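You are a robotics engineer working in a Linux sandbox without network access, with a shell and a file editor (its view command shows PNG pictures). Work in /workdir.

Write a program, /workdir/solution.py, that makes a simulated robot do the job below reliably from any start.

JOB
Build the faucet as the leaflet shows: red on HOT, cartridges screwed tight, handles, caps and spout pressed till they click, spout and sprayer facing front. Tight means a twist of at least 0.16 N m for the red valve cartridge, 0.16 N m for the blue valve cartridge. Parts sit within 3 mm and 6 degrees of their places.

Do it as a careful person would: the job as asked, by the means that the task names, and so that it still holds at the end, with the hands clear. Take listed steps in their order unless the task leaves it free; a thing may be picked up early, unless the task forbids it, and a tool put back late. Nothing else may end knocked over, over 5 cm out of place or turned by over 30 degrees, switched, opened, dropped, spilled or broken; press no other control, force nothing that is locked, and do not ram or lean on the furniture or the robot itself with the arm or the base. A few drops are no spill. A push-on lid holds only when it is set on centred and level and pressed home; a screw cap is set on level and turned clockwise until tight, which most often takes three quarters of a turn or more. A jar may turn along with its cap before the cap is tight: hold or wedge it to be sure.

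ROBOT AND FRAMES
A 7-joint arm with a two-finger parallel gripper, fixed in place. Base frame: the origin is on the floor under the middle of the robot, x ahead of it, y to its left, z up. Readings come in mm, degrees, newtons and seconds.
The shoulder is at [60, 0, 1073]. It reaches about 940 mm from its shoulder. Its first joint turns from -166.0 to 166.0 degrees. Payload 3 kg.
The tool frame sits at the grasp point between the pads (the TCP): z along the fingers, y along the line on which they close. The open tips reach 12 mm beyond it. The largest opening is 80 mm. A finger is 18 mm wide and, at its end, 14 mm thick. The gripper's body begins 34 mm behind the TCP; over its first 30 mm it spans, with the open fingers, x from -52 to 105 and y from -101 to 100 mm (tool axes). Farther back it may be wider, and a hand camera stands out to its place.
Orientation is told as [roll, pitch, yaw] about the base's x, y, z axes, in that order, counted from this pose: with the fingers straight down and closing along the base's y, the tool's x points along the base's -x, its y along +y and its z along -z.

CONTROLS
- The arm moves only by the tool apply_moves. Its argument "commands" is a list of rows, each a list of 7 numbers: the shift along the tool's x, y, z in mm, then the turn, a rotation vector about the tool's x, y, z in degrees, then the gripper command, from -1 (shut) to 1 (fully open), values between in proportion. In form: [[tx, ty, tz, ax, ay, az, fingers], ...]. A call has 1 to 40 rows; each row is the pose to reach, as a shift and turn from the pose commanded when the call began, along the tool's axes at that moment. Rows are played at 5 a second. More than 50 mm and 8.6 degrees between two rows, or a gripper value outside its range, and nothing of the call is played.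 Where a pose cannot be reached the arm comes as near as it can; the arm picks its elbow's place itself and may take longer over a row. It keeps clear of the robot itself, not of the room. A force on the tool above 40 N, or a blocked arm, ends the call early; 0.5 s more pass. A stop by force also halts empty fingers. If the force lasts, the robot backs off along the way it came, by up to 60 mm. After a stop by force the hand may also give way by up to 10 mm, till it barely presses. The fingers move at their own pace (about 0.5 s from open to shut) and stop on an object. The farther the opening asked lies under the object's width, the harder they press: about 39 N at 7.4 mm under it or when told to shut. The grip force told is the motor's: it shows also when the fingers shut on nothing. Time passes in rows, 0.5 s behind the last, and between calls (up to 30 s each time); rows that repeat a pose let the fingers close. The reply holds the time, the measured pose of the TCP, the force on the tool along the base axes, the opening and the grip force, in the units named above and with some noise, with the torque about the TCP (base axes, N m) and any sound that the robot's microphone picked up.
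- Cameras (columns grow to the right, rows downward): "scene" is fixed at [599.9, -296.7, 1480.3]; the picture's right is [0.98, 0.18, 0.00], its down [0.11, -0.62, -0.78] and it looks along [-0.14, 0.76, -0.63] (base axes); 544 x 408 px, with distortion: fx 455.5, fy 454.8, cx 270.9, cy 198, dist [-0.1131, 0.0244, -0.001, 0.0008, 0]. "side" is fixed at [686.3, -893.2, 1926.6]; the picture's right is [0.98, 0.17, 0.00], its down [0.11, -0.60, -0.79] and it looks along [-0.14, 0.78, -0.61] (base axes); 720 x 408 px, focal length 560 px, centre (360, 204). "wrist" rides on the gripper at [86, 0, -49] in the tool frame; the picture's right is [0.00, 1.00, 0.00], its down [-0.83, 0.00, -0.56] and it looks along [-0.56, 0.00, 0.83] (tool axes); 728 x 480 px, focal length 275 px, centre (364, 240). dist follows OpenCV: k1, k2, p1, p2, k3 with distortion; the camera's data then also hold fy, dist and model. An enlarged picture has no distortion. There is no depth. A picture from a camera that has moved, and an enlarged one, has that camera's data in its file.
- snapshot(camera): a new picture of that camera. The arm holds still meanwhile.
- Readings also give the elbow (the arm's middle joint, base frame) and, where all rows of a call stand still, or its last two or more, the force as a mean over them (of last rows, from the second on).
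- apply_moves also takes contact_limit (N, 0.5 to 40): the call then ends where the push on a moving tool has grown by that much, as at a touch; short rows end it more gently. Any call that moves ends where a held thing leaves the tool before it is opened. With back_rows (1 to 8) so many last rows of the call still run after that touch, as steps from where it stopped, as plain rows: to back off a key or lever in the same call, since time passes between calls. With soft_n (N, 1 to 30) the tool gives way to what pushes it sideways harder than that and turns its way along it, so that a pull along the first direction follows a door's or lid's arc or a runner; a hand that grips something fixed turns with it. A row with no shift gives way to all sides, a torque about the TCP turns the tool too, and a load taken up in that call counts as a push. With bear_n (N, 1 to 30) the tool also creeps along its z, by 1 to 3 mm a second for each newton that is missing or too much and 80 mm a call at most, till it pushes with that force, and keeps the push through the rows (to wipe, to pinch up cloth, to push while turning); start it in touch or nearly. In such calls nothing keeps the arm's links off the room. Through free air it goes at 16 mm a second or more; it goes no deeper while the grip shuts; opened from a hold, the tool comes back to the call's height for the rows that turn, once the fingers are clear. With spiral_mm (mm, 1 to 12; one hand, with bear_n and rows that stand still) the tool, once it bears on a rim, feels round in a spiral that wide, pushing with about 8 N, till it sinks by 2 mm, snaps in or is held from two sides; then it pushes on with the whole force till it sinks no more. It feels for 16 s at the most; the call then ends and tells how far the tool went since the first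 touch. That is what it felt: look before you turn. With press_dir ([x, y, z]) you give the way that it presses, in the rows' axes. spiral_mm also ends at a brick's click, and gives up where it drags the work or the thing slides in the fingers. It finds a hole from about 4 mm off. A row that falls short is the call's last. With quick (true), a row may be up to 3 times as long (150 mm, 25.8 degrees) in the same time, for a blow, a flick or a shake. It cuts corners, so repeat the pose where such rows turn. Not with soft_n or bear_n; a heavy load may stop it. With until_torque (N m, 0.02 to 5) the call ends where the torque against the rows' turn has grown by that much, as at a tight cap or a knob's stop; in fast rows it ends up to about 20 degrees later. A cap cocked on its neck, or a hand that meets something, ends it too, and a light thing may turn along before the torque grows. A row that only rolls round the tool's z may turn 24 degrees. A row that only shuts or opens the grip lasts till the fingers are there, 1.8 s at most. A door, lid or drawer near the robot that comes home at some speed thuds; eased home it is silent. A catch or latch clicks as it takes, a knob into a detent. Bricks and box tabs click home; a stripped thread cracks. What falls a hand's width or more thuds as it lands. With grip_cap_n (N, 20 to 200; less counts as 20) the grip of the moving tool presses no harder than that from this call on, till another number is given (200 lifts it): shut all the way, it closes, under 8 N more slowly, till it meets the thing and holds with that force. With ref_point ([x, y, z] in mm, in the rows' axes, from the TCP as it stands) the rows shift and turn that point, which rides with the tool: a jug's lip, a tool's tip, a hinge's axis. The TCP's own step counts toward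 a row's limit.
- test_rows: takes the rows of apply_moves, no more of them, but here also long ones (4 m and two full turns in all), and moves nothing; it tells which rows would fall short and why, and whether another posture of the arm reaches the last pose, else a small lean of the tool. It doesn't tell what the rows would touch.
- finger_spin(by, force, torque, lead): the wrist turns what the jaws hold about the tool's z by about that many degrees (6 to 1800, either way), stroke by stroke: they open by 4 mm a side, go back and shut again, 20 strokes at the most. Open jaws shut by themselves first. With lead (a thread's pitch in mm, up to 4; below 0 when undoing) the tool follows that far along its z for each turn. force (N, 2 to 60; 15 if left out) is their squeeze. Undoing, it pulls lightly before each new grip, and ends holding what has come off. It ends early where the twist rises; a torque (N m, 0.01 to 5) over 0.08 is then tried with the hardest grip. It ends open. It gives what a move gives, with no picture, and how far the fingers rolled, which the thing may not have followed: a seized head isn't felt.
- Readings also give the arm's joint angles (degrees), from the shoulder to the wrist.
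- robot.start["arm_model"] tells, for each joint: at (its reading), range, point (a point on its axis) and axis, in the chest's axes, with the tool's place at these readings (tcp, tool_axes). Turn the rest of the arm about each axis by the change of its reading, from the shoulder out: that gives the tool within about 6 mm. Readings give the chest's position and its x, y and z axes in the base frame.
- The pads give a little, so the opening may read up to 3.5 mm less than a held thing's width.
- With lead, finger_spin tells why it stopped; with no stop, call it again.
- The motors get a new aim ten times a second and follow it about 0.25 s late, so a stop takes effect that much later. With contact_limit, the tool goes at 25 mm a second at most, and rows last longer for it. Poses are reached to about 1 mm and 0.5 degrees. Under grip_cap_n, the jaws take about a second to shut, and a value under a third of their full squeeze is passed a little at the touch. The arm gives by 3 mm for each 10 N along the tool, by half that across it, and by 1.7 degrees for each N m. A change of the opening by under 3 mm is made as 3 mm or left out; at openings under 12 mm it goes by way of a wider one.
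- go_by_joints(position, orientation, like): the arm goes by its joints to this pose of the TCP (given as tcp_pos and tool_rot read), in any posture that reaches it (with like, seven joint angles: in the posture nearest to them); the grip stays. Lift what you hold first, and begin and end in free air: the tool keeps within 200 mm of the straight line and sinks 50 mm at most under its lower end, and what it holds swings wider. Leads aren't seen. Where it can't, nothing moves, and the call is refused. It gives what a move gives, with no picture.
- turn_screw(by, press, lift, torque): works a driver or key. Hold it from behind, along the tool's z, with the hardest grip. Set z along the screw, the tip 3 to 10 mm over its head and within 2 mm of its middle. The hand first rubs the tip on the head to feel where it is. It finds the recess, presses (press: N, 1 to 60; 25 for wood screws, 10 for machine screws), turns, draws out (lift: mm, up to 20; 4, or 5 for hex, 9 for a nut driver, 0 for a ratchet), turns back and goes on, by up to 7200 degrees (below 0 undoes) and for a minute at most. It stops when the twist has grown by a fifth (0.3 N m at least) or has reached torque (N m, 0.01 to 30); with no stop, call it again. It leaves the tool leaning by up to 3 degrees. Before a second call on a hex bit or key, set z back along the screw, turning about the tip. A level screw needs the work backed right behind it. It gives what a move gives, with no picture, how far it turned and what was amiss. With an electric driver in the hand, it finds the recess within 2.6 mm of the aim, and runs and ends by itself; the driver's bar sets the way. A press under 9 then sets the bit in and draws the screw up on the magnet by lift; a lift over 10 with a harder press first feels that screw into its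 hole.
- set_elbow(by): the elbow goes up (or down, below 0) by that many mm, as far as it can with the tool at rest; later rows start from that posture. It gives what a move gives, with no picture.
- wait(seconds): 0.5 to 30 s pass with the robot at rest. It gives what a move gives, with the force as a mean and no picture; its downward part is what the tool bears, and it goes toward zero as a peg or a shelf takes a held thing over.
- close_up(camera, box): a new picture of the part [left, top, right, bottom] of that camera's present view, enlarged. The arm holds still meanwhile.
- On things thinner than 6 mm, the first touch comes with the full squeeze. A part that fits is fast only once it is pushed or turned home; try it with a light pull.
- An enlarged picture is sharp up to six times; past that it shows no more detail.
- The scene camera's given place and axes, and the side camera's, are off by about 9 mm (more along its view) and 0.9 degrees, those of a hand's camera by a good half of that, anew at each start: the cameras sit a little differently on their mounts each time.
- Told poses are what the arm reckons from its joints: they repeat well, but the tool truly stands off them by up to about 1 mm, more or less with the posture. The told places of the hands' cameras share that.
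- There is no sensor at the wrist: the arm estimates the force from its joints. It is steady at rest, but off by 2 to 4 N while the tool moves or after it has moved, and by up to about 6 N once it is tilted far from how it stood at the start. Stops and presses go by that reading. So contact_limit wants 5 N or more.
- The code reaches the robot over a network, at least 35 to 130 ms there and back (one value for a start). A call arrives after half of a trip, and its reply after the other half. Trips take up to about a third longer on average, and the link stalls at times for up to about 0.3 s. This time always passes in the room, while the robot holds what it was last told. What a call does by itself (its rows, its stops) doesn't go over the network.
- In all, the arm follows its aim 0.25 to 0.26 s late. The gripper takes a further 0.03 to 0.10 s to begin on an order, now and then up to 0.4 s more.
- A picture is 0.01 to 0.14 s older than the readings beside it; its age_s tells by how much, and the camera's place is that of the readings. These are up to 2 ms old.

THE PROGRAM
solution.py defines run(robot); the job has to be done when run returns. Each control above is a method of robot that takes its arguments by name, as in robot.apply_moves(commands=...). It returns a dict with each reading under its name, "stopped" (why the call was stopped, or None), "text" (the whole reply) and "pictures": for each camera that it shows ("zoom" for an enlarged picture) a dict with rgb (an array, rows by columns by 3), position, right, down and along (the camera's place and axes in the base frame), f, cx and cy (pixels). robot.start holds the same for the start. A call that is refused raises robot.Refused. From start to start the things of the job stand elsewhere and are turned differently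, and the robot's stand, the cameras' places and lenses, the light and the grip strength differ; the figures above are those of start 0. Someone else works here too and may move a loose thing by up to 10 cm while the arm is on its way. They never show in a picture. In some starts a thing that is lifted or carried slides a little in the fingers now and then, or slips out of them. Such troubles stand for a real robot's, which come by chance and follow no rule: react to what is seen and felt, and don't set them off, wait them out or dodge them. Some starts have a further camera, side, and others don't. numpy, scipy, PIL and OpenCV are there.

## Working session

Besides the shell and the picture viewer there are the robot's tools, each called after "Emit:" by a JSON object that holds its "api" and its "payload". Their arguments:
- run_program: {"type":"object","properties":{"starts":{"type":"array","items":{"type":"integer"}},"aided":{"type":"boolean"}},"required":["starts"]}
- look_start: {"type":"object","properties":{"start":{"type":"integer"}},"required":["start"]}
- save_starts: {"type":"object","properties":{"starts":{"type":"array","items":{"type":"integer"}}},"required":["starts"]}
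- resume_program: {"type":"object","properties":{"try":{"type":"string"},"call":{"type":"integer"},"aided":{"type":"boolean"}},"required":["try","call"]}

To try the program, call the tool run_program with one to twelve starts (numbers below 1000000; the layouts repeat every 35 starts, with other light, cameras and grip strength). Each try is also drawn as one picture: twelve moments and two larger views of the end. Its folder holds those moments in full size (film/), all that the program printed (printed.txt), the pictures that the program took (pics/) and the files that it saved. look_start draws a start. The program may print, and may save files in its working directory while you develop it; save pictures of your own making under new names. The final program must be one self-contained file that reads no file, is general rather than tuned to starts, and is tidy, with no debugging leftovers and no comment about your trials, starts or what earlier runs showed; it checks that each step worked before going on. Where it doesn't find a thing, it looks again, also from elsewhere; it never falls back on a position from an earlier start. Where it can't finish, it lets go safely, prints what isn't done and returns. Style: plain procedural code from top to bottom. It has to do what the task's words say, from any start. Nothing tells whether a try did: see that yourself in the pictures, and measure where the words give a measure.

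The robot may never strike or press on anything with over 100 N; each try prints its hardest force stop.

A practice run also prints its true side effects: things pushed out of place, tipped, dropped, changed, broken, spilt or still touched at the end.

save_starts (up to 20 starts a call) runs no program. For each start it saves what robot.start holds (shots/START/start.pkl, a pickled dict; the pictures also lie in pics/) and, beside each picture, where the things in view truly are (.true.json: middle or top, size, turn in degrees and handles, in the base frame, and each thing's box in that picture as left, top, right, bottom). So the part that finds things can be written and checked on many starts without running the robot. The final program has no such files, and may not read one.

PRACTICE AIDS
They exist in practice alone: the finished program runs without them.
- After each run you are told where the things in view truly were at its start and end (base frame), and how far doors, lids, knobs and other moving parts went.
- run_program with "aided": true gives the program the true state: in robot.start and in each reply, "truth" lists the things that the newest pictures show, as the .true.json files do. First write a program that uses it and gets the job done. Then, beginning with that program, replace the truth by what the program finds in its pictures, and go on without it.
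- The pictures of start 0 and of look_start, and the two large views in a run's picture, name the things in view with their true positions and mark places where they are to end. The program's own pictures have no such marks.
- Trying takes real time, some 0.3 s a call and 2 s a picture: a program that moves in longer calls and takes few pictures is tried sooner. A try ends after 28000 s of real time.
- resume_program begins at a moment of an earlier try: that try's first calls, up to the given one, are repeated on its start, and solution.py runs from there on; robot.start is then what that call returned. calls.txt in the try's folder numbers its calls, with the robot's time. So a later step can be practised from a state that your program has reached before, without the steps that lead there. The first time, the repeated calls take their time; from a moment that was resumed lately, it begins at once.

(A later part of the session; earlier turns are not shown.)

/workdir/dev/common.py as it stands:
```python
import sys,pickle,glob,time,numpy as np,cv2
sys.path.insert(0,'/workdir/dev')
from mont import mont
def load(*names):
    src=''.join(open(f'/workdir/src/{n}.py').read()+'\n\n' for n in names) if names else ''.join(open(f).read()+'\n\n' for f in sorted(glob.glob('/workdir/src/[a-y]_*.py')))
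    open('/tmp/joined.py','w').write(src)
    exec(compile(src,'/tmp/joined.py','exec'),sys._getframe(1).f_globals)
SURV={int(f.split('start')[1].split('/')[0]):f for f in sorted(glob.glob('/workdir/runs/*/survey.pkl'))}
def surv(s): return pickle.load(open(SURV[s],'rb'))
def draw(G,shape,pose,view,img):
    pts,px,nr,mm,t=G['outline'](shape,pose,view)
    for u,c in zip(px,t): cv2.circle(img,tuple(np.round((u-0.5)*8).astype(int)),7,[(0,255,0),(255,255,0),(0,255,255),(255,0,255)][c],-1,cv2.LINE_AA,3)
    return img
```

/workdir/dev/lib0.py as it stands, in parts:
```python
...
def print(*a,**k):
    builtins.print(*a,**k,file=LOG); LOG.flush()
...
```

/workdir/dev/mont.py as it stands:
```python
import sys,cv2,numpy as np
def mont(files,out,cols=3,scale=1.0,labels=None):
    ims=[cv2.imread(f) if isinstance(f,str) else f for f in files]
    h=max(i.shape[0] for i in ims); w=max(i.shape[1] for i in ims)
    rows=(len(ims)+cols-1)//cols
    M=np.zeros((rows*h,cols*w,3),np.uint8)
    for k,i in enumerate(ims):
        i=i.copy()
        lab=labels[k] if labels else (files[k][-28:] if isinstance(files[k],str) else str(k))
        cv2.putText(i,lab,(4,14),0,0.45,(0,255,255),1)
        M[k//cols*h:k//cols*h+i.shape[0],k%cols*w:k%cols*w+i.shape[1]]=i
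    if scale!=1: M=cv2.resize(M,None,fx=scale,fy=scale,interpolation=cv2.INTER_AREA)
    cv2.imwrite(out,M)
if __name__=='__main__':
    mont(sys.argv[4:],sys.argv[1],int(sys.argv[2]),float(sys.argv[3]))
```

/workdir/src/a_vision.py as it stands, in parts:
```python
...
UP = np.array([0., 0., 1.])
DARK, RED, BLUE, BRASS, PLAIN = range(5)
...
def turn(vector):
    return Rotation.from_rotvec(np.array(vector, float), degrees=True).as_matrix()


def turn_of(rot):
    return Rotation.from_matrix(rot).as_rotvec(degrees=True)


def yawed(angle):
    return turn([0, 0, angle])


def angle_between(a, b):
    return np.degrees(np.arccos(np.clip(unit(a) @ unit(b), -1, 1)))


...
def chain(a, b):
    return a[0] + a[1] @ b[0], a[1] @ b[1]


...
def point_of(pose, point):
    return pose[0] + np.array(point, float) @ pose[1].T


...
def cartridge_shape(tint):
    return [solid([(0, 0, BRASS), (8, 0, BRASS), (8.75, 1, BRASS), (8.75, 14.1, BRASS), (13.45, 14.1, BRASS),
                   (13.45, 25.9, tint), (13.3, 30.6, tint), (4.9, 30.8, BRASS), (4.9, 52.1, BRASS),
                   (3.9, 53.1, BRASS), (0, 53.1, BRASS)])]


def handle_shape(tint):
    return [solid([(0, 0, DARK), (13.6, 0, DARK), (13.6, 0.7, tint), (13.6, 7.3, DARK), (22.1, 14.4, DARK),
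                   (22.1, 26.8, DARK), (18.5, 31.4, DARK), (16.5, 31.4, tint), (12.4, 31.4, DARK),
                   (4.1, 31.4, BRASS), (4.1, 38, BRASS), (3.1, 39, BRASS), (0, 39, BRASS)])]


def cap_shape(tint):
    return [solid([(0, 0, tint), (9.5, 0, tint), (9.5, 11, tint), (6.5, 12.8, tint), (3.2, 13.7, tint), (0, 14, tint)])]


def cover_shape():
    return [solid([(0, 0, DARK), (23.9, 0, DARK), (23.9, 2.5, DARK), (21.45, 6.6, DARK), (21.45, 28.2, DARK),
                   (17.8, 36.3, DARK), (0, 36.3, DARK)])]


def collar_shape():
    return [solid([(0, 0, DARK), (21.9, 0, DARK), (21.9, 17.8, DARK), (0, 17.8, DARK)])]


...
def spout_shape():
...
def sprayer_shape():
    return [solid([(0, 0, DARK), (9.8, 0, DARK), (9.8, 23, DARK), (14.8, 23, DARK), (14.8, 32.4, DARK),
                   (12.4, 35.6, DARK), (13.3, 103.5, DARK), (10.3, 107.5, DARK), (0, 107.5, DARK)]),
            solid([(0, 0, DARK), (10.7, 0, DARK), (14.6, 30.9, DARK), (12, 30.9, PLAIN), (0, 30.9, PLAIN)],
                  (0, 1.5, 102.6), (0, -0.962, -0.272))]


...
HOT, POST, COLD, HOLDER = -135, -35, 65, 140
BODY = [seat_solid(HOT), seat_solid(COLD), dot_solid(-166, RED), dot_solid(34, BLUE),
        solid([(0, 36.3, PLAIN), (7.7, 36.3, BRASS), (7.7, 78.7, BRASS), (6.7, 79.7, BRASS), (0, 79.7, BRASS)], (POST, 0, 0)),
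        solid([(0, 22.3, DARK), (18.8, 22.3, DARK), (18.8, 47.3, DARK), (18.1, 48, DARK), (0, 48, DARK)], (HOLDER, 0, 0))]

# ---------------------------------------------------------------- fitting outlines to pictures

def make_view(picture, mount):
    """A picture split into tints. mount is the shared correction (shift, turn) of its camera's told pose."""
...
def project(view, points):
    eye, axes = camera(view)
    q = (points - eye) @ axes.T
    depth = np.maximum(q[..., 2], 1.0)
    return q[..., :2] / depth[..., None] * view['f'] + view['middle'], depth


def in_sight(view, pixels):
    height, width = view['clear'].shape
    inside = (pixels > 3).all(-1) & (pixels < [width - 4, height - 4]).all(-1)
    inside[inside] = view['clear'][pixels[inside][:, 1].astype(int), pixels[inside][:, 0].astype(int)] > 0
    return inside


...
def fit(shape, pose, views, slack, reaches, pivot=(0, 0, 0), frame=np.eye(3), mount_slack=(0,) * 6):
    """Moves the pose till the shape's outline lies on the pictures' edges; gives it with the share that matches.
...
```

View /tmp/m.png

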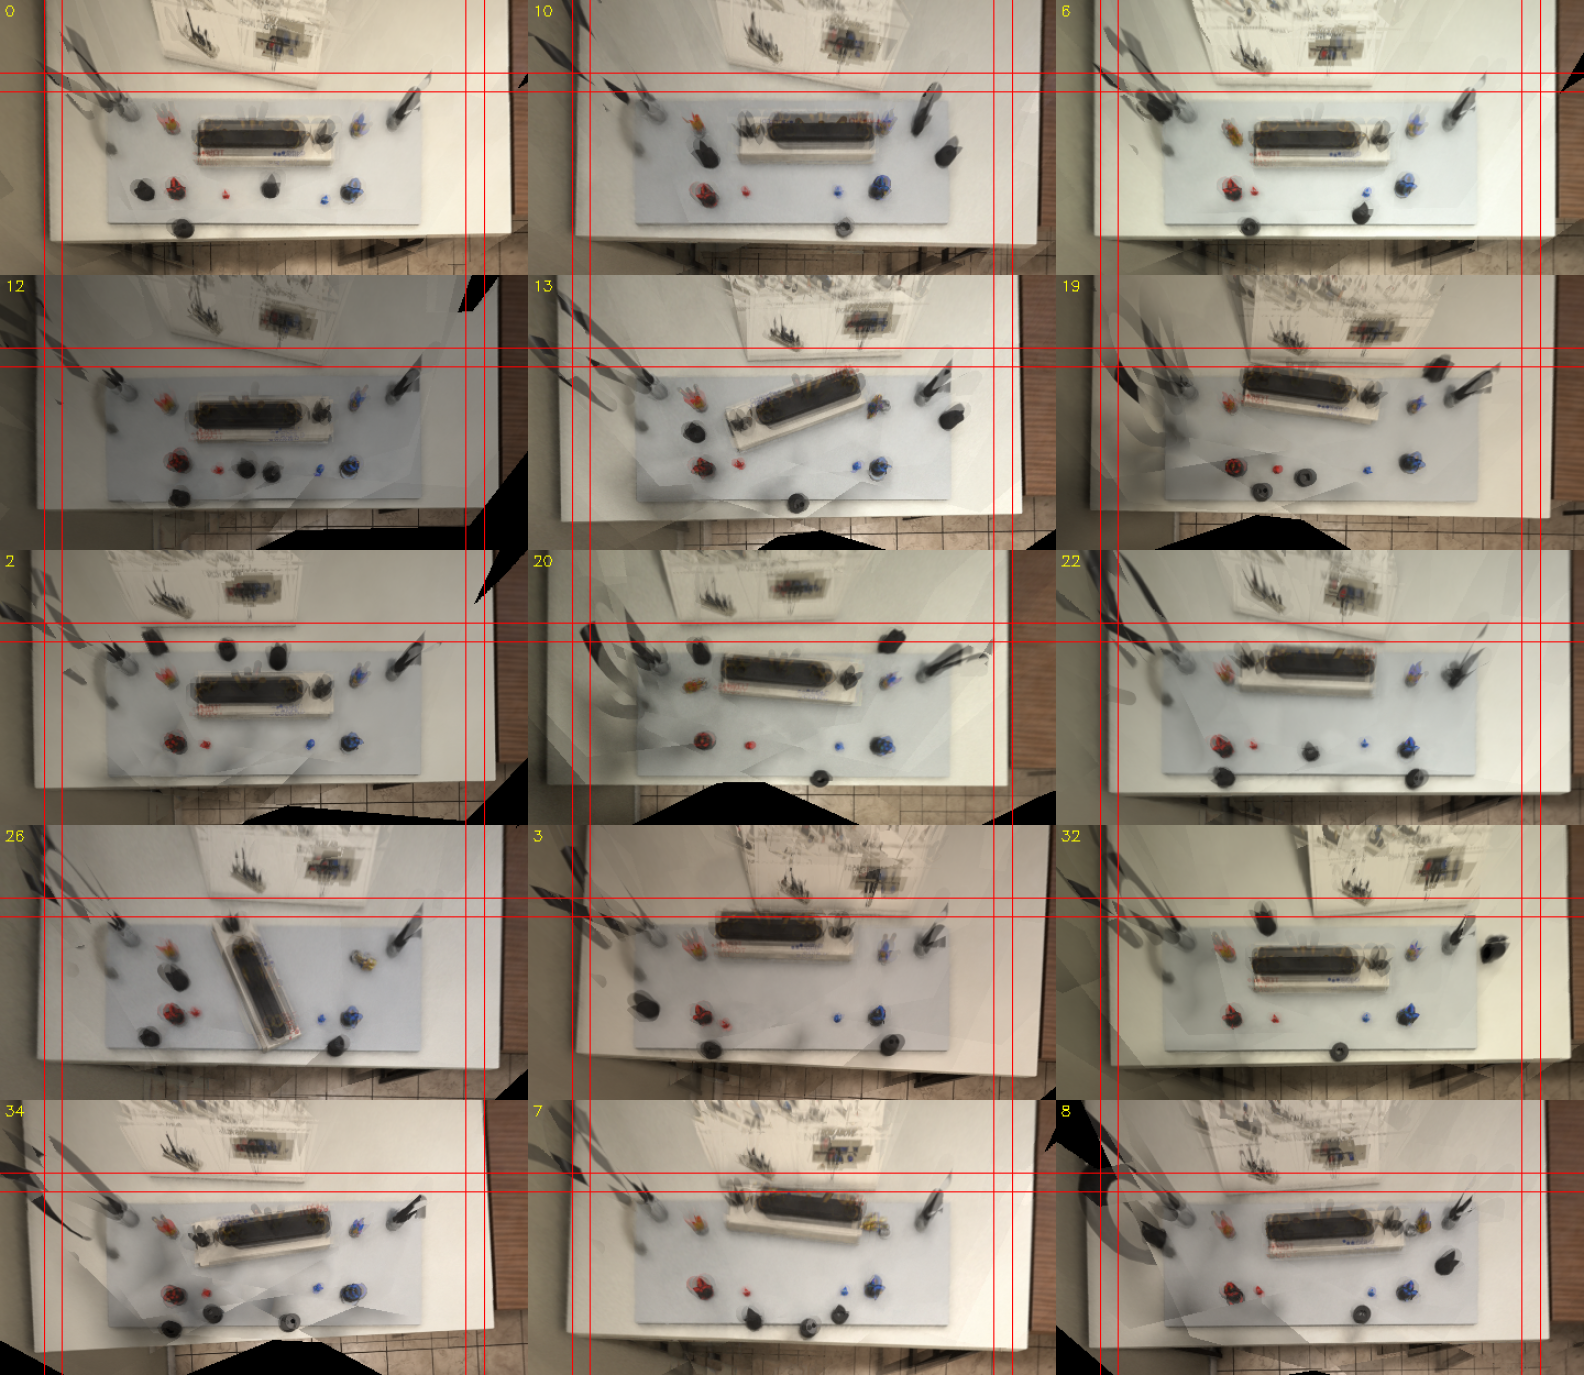

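```bash
cd /workdir; python3 - <<'EOF'
s=open('src/a_vision.py').read()
a=s.index('# ---------------------------------------------------------------- fitting outlines')
s=s[:a]+'''def skin(shape, inset=0.0, around=8, spacing=12):
    """Points just under a shape's surface, with their tints."""
    rows = []
    for piece in shape:
        for (r0, z0, tint), (r1, z1, _) in zip(piece['profile'], piece['profile'][1:]):
            length = np.hypot(r1 - r0, z1 - z0)
            for share in np.linspace(0, 1, 2 + int(length / spacing)) if length > 1.5 else []:
                r = max(0, r0 + share * (r1 - r0) - inset * (z1 - z0) / length)
                z = z0 + share * (z1 - z0) + inset * (r1 - r0) / length
                a = np.arange(around) * 2 * np.pi / around
                ring = np.c_[r * np.cos(a), r * np.sin(a), z + 0 * a] @ piece['axes'] + piece['at']
                rows.append(np.c_[ring, tint + 0 * a])
    return np.unique(np.vstack(rows).round(1), axis=0)


def make_kind(name, shape, **sizes):
    return dict(name=name, shape=shape, skin=np.unique(skin(shape)[:, :3], axis=0), **sizes)


# middle: the point to grip; width: across it. The heights are those of the part's foot over the kit board:
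# hover to aim from, entry where it first meets its mate, rest where it slides to, home where it ends.
def cartridge(name, tint):
    return make_kind(name, cartridge_shape(tint), round=True, middle=(0, 0, 24.5), width=27,
                     hover=63, entry=50.5, rest=41, home=36.5, joint='thread')


def handle(name, tint):
    return make_kind(name, handle_shape(tint), round=True, middle=(0, 0, 21), width=44,
                     hover=105, entry=89.6, rest=74, home=72.5, joint='click')


def cap(name, tint):
    return make_kind(name, cap_shape(tint), round=True, middle=(0, 0, 6), width=19,
                     hover=123, entry=111.5, rest=106, home=104, joint='click')


COVER = make_kind('valve cover', cover_shape(), round=True, middle=(0, 0, 19), width=43,
                  hover=98, entry=67.5, rest=36.2, home=36.2, joint='loose')
COLLAR = make_kind('spout collar', collar_shape(), round=True, middle=(0, 0, 9), width=44,
                   hover=94, entry=79.7, rest=36.2, home=36.2, joint='loose')
SPOUT = make_kind('spout', spout_shape(), round=False, middle=(0, -40, 140), width=21,
                  hover=92, entry=79.7, rest=55.3, home=54, joint='click')
SPRAYER = make_kind('sprayer', sprayer_shape(), round=False, middle=(0, 0, 75), width=27,
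                    hover=60, entry=48, rest=22.3, home=22.3, joint='loose')

STEPS = [(cartridge('red cartridge', RED), HOT), (cartridge('blue cartridge', BLUE), COLD),
         (COVER, HOT), (COVER, COLD),
         (handle('red handle', RED), HOT), (handle('blue handle', BLUE), COLD),
         (cap('red cap', RED), HOT), (cap('blue cap', BLUE), COLD),
         (COLLAR, POST), (SPOUT, POST), (SPRAYER, HOLDER)]


'''+s[a:]
open('src/a_vision.py','w').write(s)
EOF
cat > src/b_find.py <<'EOF'
# ---------------------------------------------------------------- finding things in a set of views

CELL, LAYER = 4, 8


def marks(view):
    """How surely each pixel is dark, red, blue or brass, and whether it is clear of the hand."""
    tints = cv2.GaussianBlur(view['tints'], (0, 0), 0.7)
    darkness = tints[..., DARK]
    ground = cv2.morphologyEx(cv2.medianBlur(darkness, 5), cv2.MORPH_OPEN, np.ones((61, 61), np.uint8))
    excess = tints - np.median(tints[darkness < np.percentile(darkness, 40)], 0)
    excess[..., DARK] = darkness - ground
    excess[..., RED] -= 0.7 * np.maximum(excess[..., BRASS], 0)
    sure = np.clip((excess - [0.35, 0.15, 0.2, 0.3]) / [0.4, 0.25, 0.25, 0.25], 0, 1)
    return (sure * view['clear'][..., None]).astype(np.float32), view['clear'].astype(np.float32)


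def grid(frame, half_x, half_y, z):
    x, y = np.meshgrid(np.arange(-half_x, half_x, CELL), np.arange(-half_y, half_y, CELL), indexing='ij')
    return point_of(frame, np.dstack([x, y, z + 0 * x]))


def mosaic(views, images, points):
    """The mean over the views of what their (image, weight) pairs show at a grid of points."""
    total = count = 0
    for view, (image, weight) in zip(views, images):
        at = (project(view, points)[0] - 0.5).astype(np.float32)
        total = total + cv2.remap(image, at, None, cv2.INTER_LINEAR)
        count = count + cv2.remap(weight, at, None, cv2.INTER_LINEAR)[..., None]
    return total, count


def carve(views, frame, half_x, half_y, heights):
    """A volume that tells for each cell how well the views agree on each tint there."""
    images = [marks(view) for view in views]
    points = np.array([grid(frame, half_x, half_y, z) for z in heights])
    layers = [mosaic(views, images, layer) for layer in points]
    cells = np.array([(total / np.maximum(count, 2)) ** 2 for total, count in layers])
    return dict(cells=cells, points=points, frame=frame, bottom=heights[0])


def search(volume, shape, stances, count):
    """The likeliest poses of a shape in the volume. A stance is a rotation with the height of the origin."""
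    rows = skin(shape, 3, 4, 25)
    rows = rows[rows[:, 3] != PLAIN]
    tints = rows[:, 3].astype(int)
    shares = (1 / np.bincount(tints)[tints] / len(set(tints))).astype(np.float32)
    centre = rows[:, :3].mean(0) * [1, 1, 0] + [0, 0, (rows[:, 2].min() + rows[:, 2].max()) / 2]
    pad = int(np.linalg.norm(rows[:, :3] - centre, axis=1).max() / CELL) + 2
    cells = {tint: np.pad(volume['cells'][..., tint], ((0, 0), (pad, pad), (pad, pad))) for tint in set(tints)}
    layers, width, depth = volume['cells'].shape[:3]
    peaks = []
    for rot, height in stances:
        offsets = np.round(((rows[:, :3] - centre) @ rot.T)[:, :2] / CELL).astype(int) + pad
        levels = np.clip(np.round((rows[:, :3] @ rot[2] + height - volume['bottom']) / LAYER), 0, layers - 1).astype(int)
        score = sum(share * cells[tint][level, i:i + width, j:j + depth]
                    for share, tint, level, (i, j) in zip(shares, tints, levels, offsets))
        score = cv2.GaussianBlur(score, (0, 0), 0.8)
        for _ in range(count):
            i, j = np.unravel_index(score.argmax(), score.shape)
            turned = volume['frame'][1] @ rot
            place = volume['points'][0, i, j] + UP * (height - volume['bottom']) - (turned @ centre) * [1, 1, 0]
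            peaks.append((score[i, j], (place, turned), place + turned @ centre))
            score[max(0, i - 8):i + 9, max(0, j - 8):j + 9] = 0
    chosen = []
    for score, pose, middle in sorted(peaks, key=lambda peak: -peak[0]):
        alike = [angle_between(pose[1][:, 1], other[1][:, 1]) + angle_between(pose[1][:, 2], other[1][:, 2]) < 30
                 for other, near in chosen if np.linalg.norm(middle - near) < 25]
        if score > 0.1 and not any(alike) and len(alike) < 4 and len(chosen) < count:
            chosen.append((pose, middle))
    return [pose for pose, _ in chosen]


def find_body(views, frame):
    """The faucet body's pose, or None."""
    volume = carve(views, frame, 520, 320, np.arange(-16, 112, LAYER))
    stances = [(yawed(yaw), height) for yaw in range(0, 360, 4) for height in (-24, -8, 8, 24)]
    fits = [fit(BODY, pose, views, (8, 8, 8, 0, 0, 3), (14, 10, 7, 5, 4), (0, 0, 40))
            for pose in search(volume, BODY, stances, 4)]
    pose, score = max(fits, key=lambda found: found[1], default=(None, 0))
    return pose if score > 0.15 else None


def find_board(views, body):
    """The pose of the kit board's top: its grey rectangle on the warmer table, y away from the robot."""
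    images = [((view['tints'] - np.median(view['tints'], (0, 1))) * view['clear'][..., None], view['clear'])
              for view in views]
    images = [(image.astype(np.float32), weight.astype(np.float32)) for image, weight in images]
    best = (-1, None)
    for yaw in np.arange(-40, 40, 1.5):
        frame = (body[0], yawed(bearing_of(body[0]) - 90 + yaw))
        points = grid(frame, 600, 340, -4)
        total, count = mosaic(views, images, points)
        grey = total[..., BLUE] / np.maximum(count[..., 0], 0.1)
        score = 0
        for axis, half, length in ((0, 420, 330), (1, 165, 840)):
            rise = np.clip(np.roll(grey, -2, axis) - np.roll(grey, 2, axis), -0.04, 0.04)
            rise = cv2.blur(rise, (length // CELL, 1) if axis == 0 else (1, length // CELL)) * length
            score = score + np.roll(rise, half // CELL, axis) - np.roll(rise, -(half // CELL), axis)
        score[np.linalg.norm(points - body[0], axis=2) > 170] = -1
        if score.max() > best[0]:
            best = score.max(), (points[np.unravel_index(score.argmax(), score.shape)] + 4 * UP, frame[1])
    return best[1]


def stances_of(kind, upright):
    """The ways in which a kind of part may stand, or else lie."""
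    yaws = range(0, 360, 30 if kind['round'] else 6)
    if upright:
        rots = [np.eye(3)] if kind['round'] else [yawed(yaw) for yaw in yaws]
    elif kind['round']:
        rots = [yawed(yaw) @ turn([0, 90, 0]) for yaw in yaws] + [turn([180, 0, 0])]
    else:
        rots = [yawed(yaw) @ turn([0, side, 0]) for yaw in yaws for side in (90, -90)]
    return [(rot, -(kind['skin'] @ rot[2]).min() - 2) for rot in rots]


def nearest_views(views, point, count):
    seen = [view for view in views if in_sight(view, project(view, point[None])[0])[0]]
    return sorted(seen, key=lambda view: project(view, point)[1] / view['f'])[:count]


def refit(kind, pose, views, reaches):
    """Fits a loose part that may lean any way."""
    slack = (8, 8, 5, 12, 12, 12) if kind['round'] else (8, 8, 3, 3, 3, 10)
    return fit(kind['shape'], pose, views, slack, reaches, kind['middle'])


def find_parts(views, board, wanted, known):
    """Things (kind and pose) for as many of the wanted kinds as the views show, apart from the known blocks."""
    volume = carve(views, board, 540, 228, np.arange(-12, 228, LAYER))
    wanted, things = list(wanted), []
    blank(volume, known)
    for upright, enough in ((True, 0.6), (False, 0.6), (None, 0.33)):
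        for kind in sorted(wanted, key=lambda each: (each['round'], each['shape'][0]['profile'][:, 2].max() == DARK)):
            stances = [stance for way in (True, False) if upright in (way, None) for stance in stances_of(kind, way)]
            pose, score = None, enough
            for guess in search(volume, kind['shape'], stances, 4 if upright else 8):
                found = refit(kind, guess, nearest_views(views, point_of(guess, kind['middle']), 4), (12, 9, 6, 4, 3, 2.5))
                if found[1] > score:
                    pose, score = found
                if score > 0.72:
                    break
            if pose is not None:
                things.append(dict(kind=kind, pose=pose, score=score, how=upright))
                wanted.pop([each is kind for each in wanted].index(True))
                blank(volume, blocks_of(kind['shape'], pose))
    return things


def blank(volume, blocks):
    """Takes what the blocks explain out of the volume."""
    lit = volume['cells'].max(3) > 0.02
    lit[lit] = gaps(volume['points'][lit], blocks) < 7
    volume['cells'][lit] = 0
EOF
cat > src/c_plan.py <<'EOF'
# ---------------------------------------------------------------- room for the hand

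SHOULDER = np.array([60., 0., 1073.])


def bearing_of(point):
    return np.degrees(np.arctan2(point[1], point[0] - SHOULDER[0]))


def block(pose, middle, half, radius=0):
    """An obstacle: a box whose upright edges are grown by a radius, so also a cylinder."""
    return np.r_[point_of(pose, middle), pose[1].ravel(), half, radius]


def blocks_of(shape, pose):
    blocks = []
    for piece in shape:
        radius, top = piece['profile'][:, :2].max(0)
        bottom = piece['profile'][:, 1].min()
        blocks.append(block(chain(pose, (piece['at'], piece['axes'].T)), (0, 0, (top + bottom) / 2),
                            (0, 0, (top - bottom) / 2), radius))
    return blocks


def gaps(points, blocks):
    """How far each point is from the nearest block, below 0 inside one."""
    blocks = np.array(blocks)
    out = abs((points - blocks[:, None, :3]) @ blocks[:, 3:12].reshape(-1, 3, 3)) - blocks[:, None, 12:15]
    flat = np.hypot(np.maximum(out[..., 0], 0), np.maximum(out[..., 1], 0))
    side = flat + np.minimum(np.maximum(out[..., 0], out[..., 1]), 0) - blocks[:, None, 15]
    return (np.hypot(np.maximum(side, 0), np.maximum(out[..., 2], 0)) + np.minimum(np.maximum(side, out[..., 2]), 0)).min(0)


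def body_blocks(body):
    return [block(body, (0, 0, 11.2), (175, 55, 11.2)), block(body, (-35, 0, 29), (115, 16, 7.3), 15)] + blocks_of(BODY, body)
EOF
cat > dev/tfind.py <<'EOF'
import sys; sys.path.insert(0,'/workdir/dev')
from common import *
load('a_vision','b_find','c_plan')
CAMAXES=np.array([[0,1,0],[-.827,0,-.562],[-.562,0,.827]])
def mask(view,w=80):
    R=view['axes'].T@CAMAXES; p=view['place']-R@[86,0,-49]
    for s in(1,-1):
        for ys,zs in (((-1,16),(-10,14)),((6,28),(-36,-8))):
            P=np.array([(x,s*(w/2+y),z) for x in(-13,13) for y in ys for z in zs])@R.T+p
            cv2.fillConvexPoly(view['clear'],cv2.convexHull(project(view,P)[0].astype(np.int32)),0)
    return view
MID={'cartridge':(0,0,26.5),'handle':(0,0,19.5),'cap':(0,0,7),'cover':(0,0,18),'collar':(0,0,9),'spout':(0,-57.2,110),'sprayer':(0,-8.4,56.5)}
for s in (list(map(int,sys.argv[1:])) or SURV):
    o=surv(s); t0=time.time(); T=o['truth']
    b=[t for t in T if t['name']=='faucet body'][0]; bd=[t for t in T if t['name']=='gray kit board'][0]
    m=np.zeros(6); V=[mask(make_view(p,m)) for p in o['survey']]
    b0=bearing_of(V[1]['place'])
    body=find_body(V[:3],(SHOULDER*[1,1,0]+yawed(b0)@[620,0,750],yawed(b0-90)))
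    e0=(body[0]-[*b['centre'][:2],752]).round(), round((turn_of(body[1])[2]-b['yaw']+180)%360-180)
    t1=time.time()
    body,sc=fit(BODY,body,[mask(make_view(c[1],m)) for c in o['cal']],[8,8,8,0,0,2],(12,10,8,5,3,2,1.2,1),mount_slack=[6,6,6,.6,.6,.6])
    board=find_board(V,body); t2=time.time()
    things=find_parts(V,board,[k for k,_ in STEPS],body_blocks(body))
    print(s,'body',*e0,'%.2f'%sc,'board',(board[0]-[*bd['centre'][:2],752]).round()[:2],round(turn_of(board[1])[2]-bd['yaw']),'n',len(things),'t %.1f %.1f %.1f'%(t1-t0,t2-t1,time.time()-t2))
    line=''
    for th in things:
        n=th['kind']['name']; c=point_of(th['pose'],MID[n.split()[-1]])
        t=min([t for t in T if all(w in t['name'] for w in n.split()) and (n!='spout' or 'goose' in t['name'])],key=lambda t:np.linalg.norm(c-t['centre']))
        e=np.linalg.norm(c-t['centre']); dt=angle_between(th['pose'][1][:,2],UP)-t['tilt']; dy=0 if th['kind']['round'] else (np.degrees(np.arctan2(th['pose'][1][1,0],th['pose'][1][0,0]))-t['yaw']+180)%360-180
        if e>2.5 or abs(dt)>4 or abs(dy)>4 or th['score']<.65 or th['how']!=True: line+=' | %s e%.1f tilt %d%+.0f yaw%+.0f s%.2f %s'%(n,e,t['tilt'],dt,dy,th['score'],th['how'])
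    if line: print('     ',line)
EOF
python3 dev/tfind.py
```

```text
Traceback (most recent call last):
  File "/workdir/dev/tfind.py", line 19, in <module>
    e0=(body[0]-[*b['centre'][:2],752]).round(), round((turn_of(body[1])[2]-b['yaw']+180)%360-180)
        ~~~~^^^
TypeError: 'NoneType' object is not subscriptable
```

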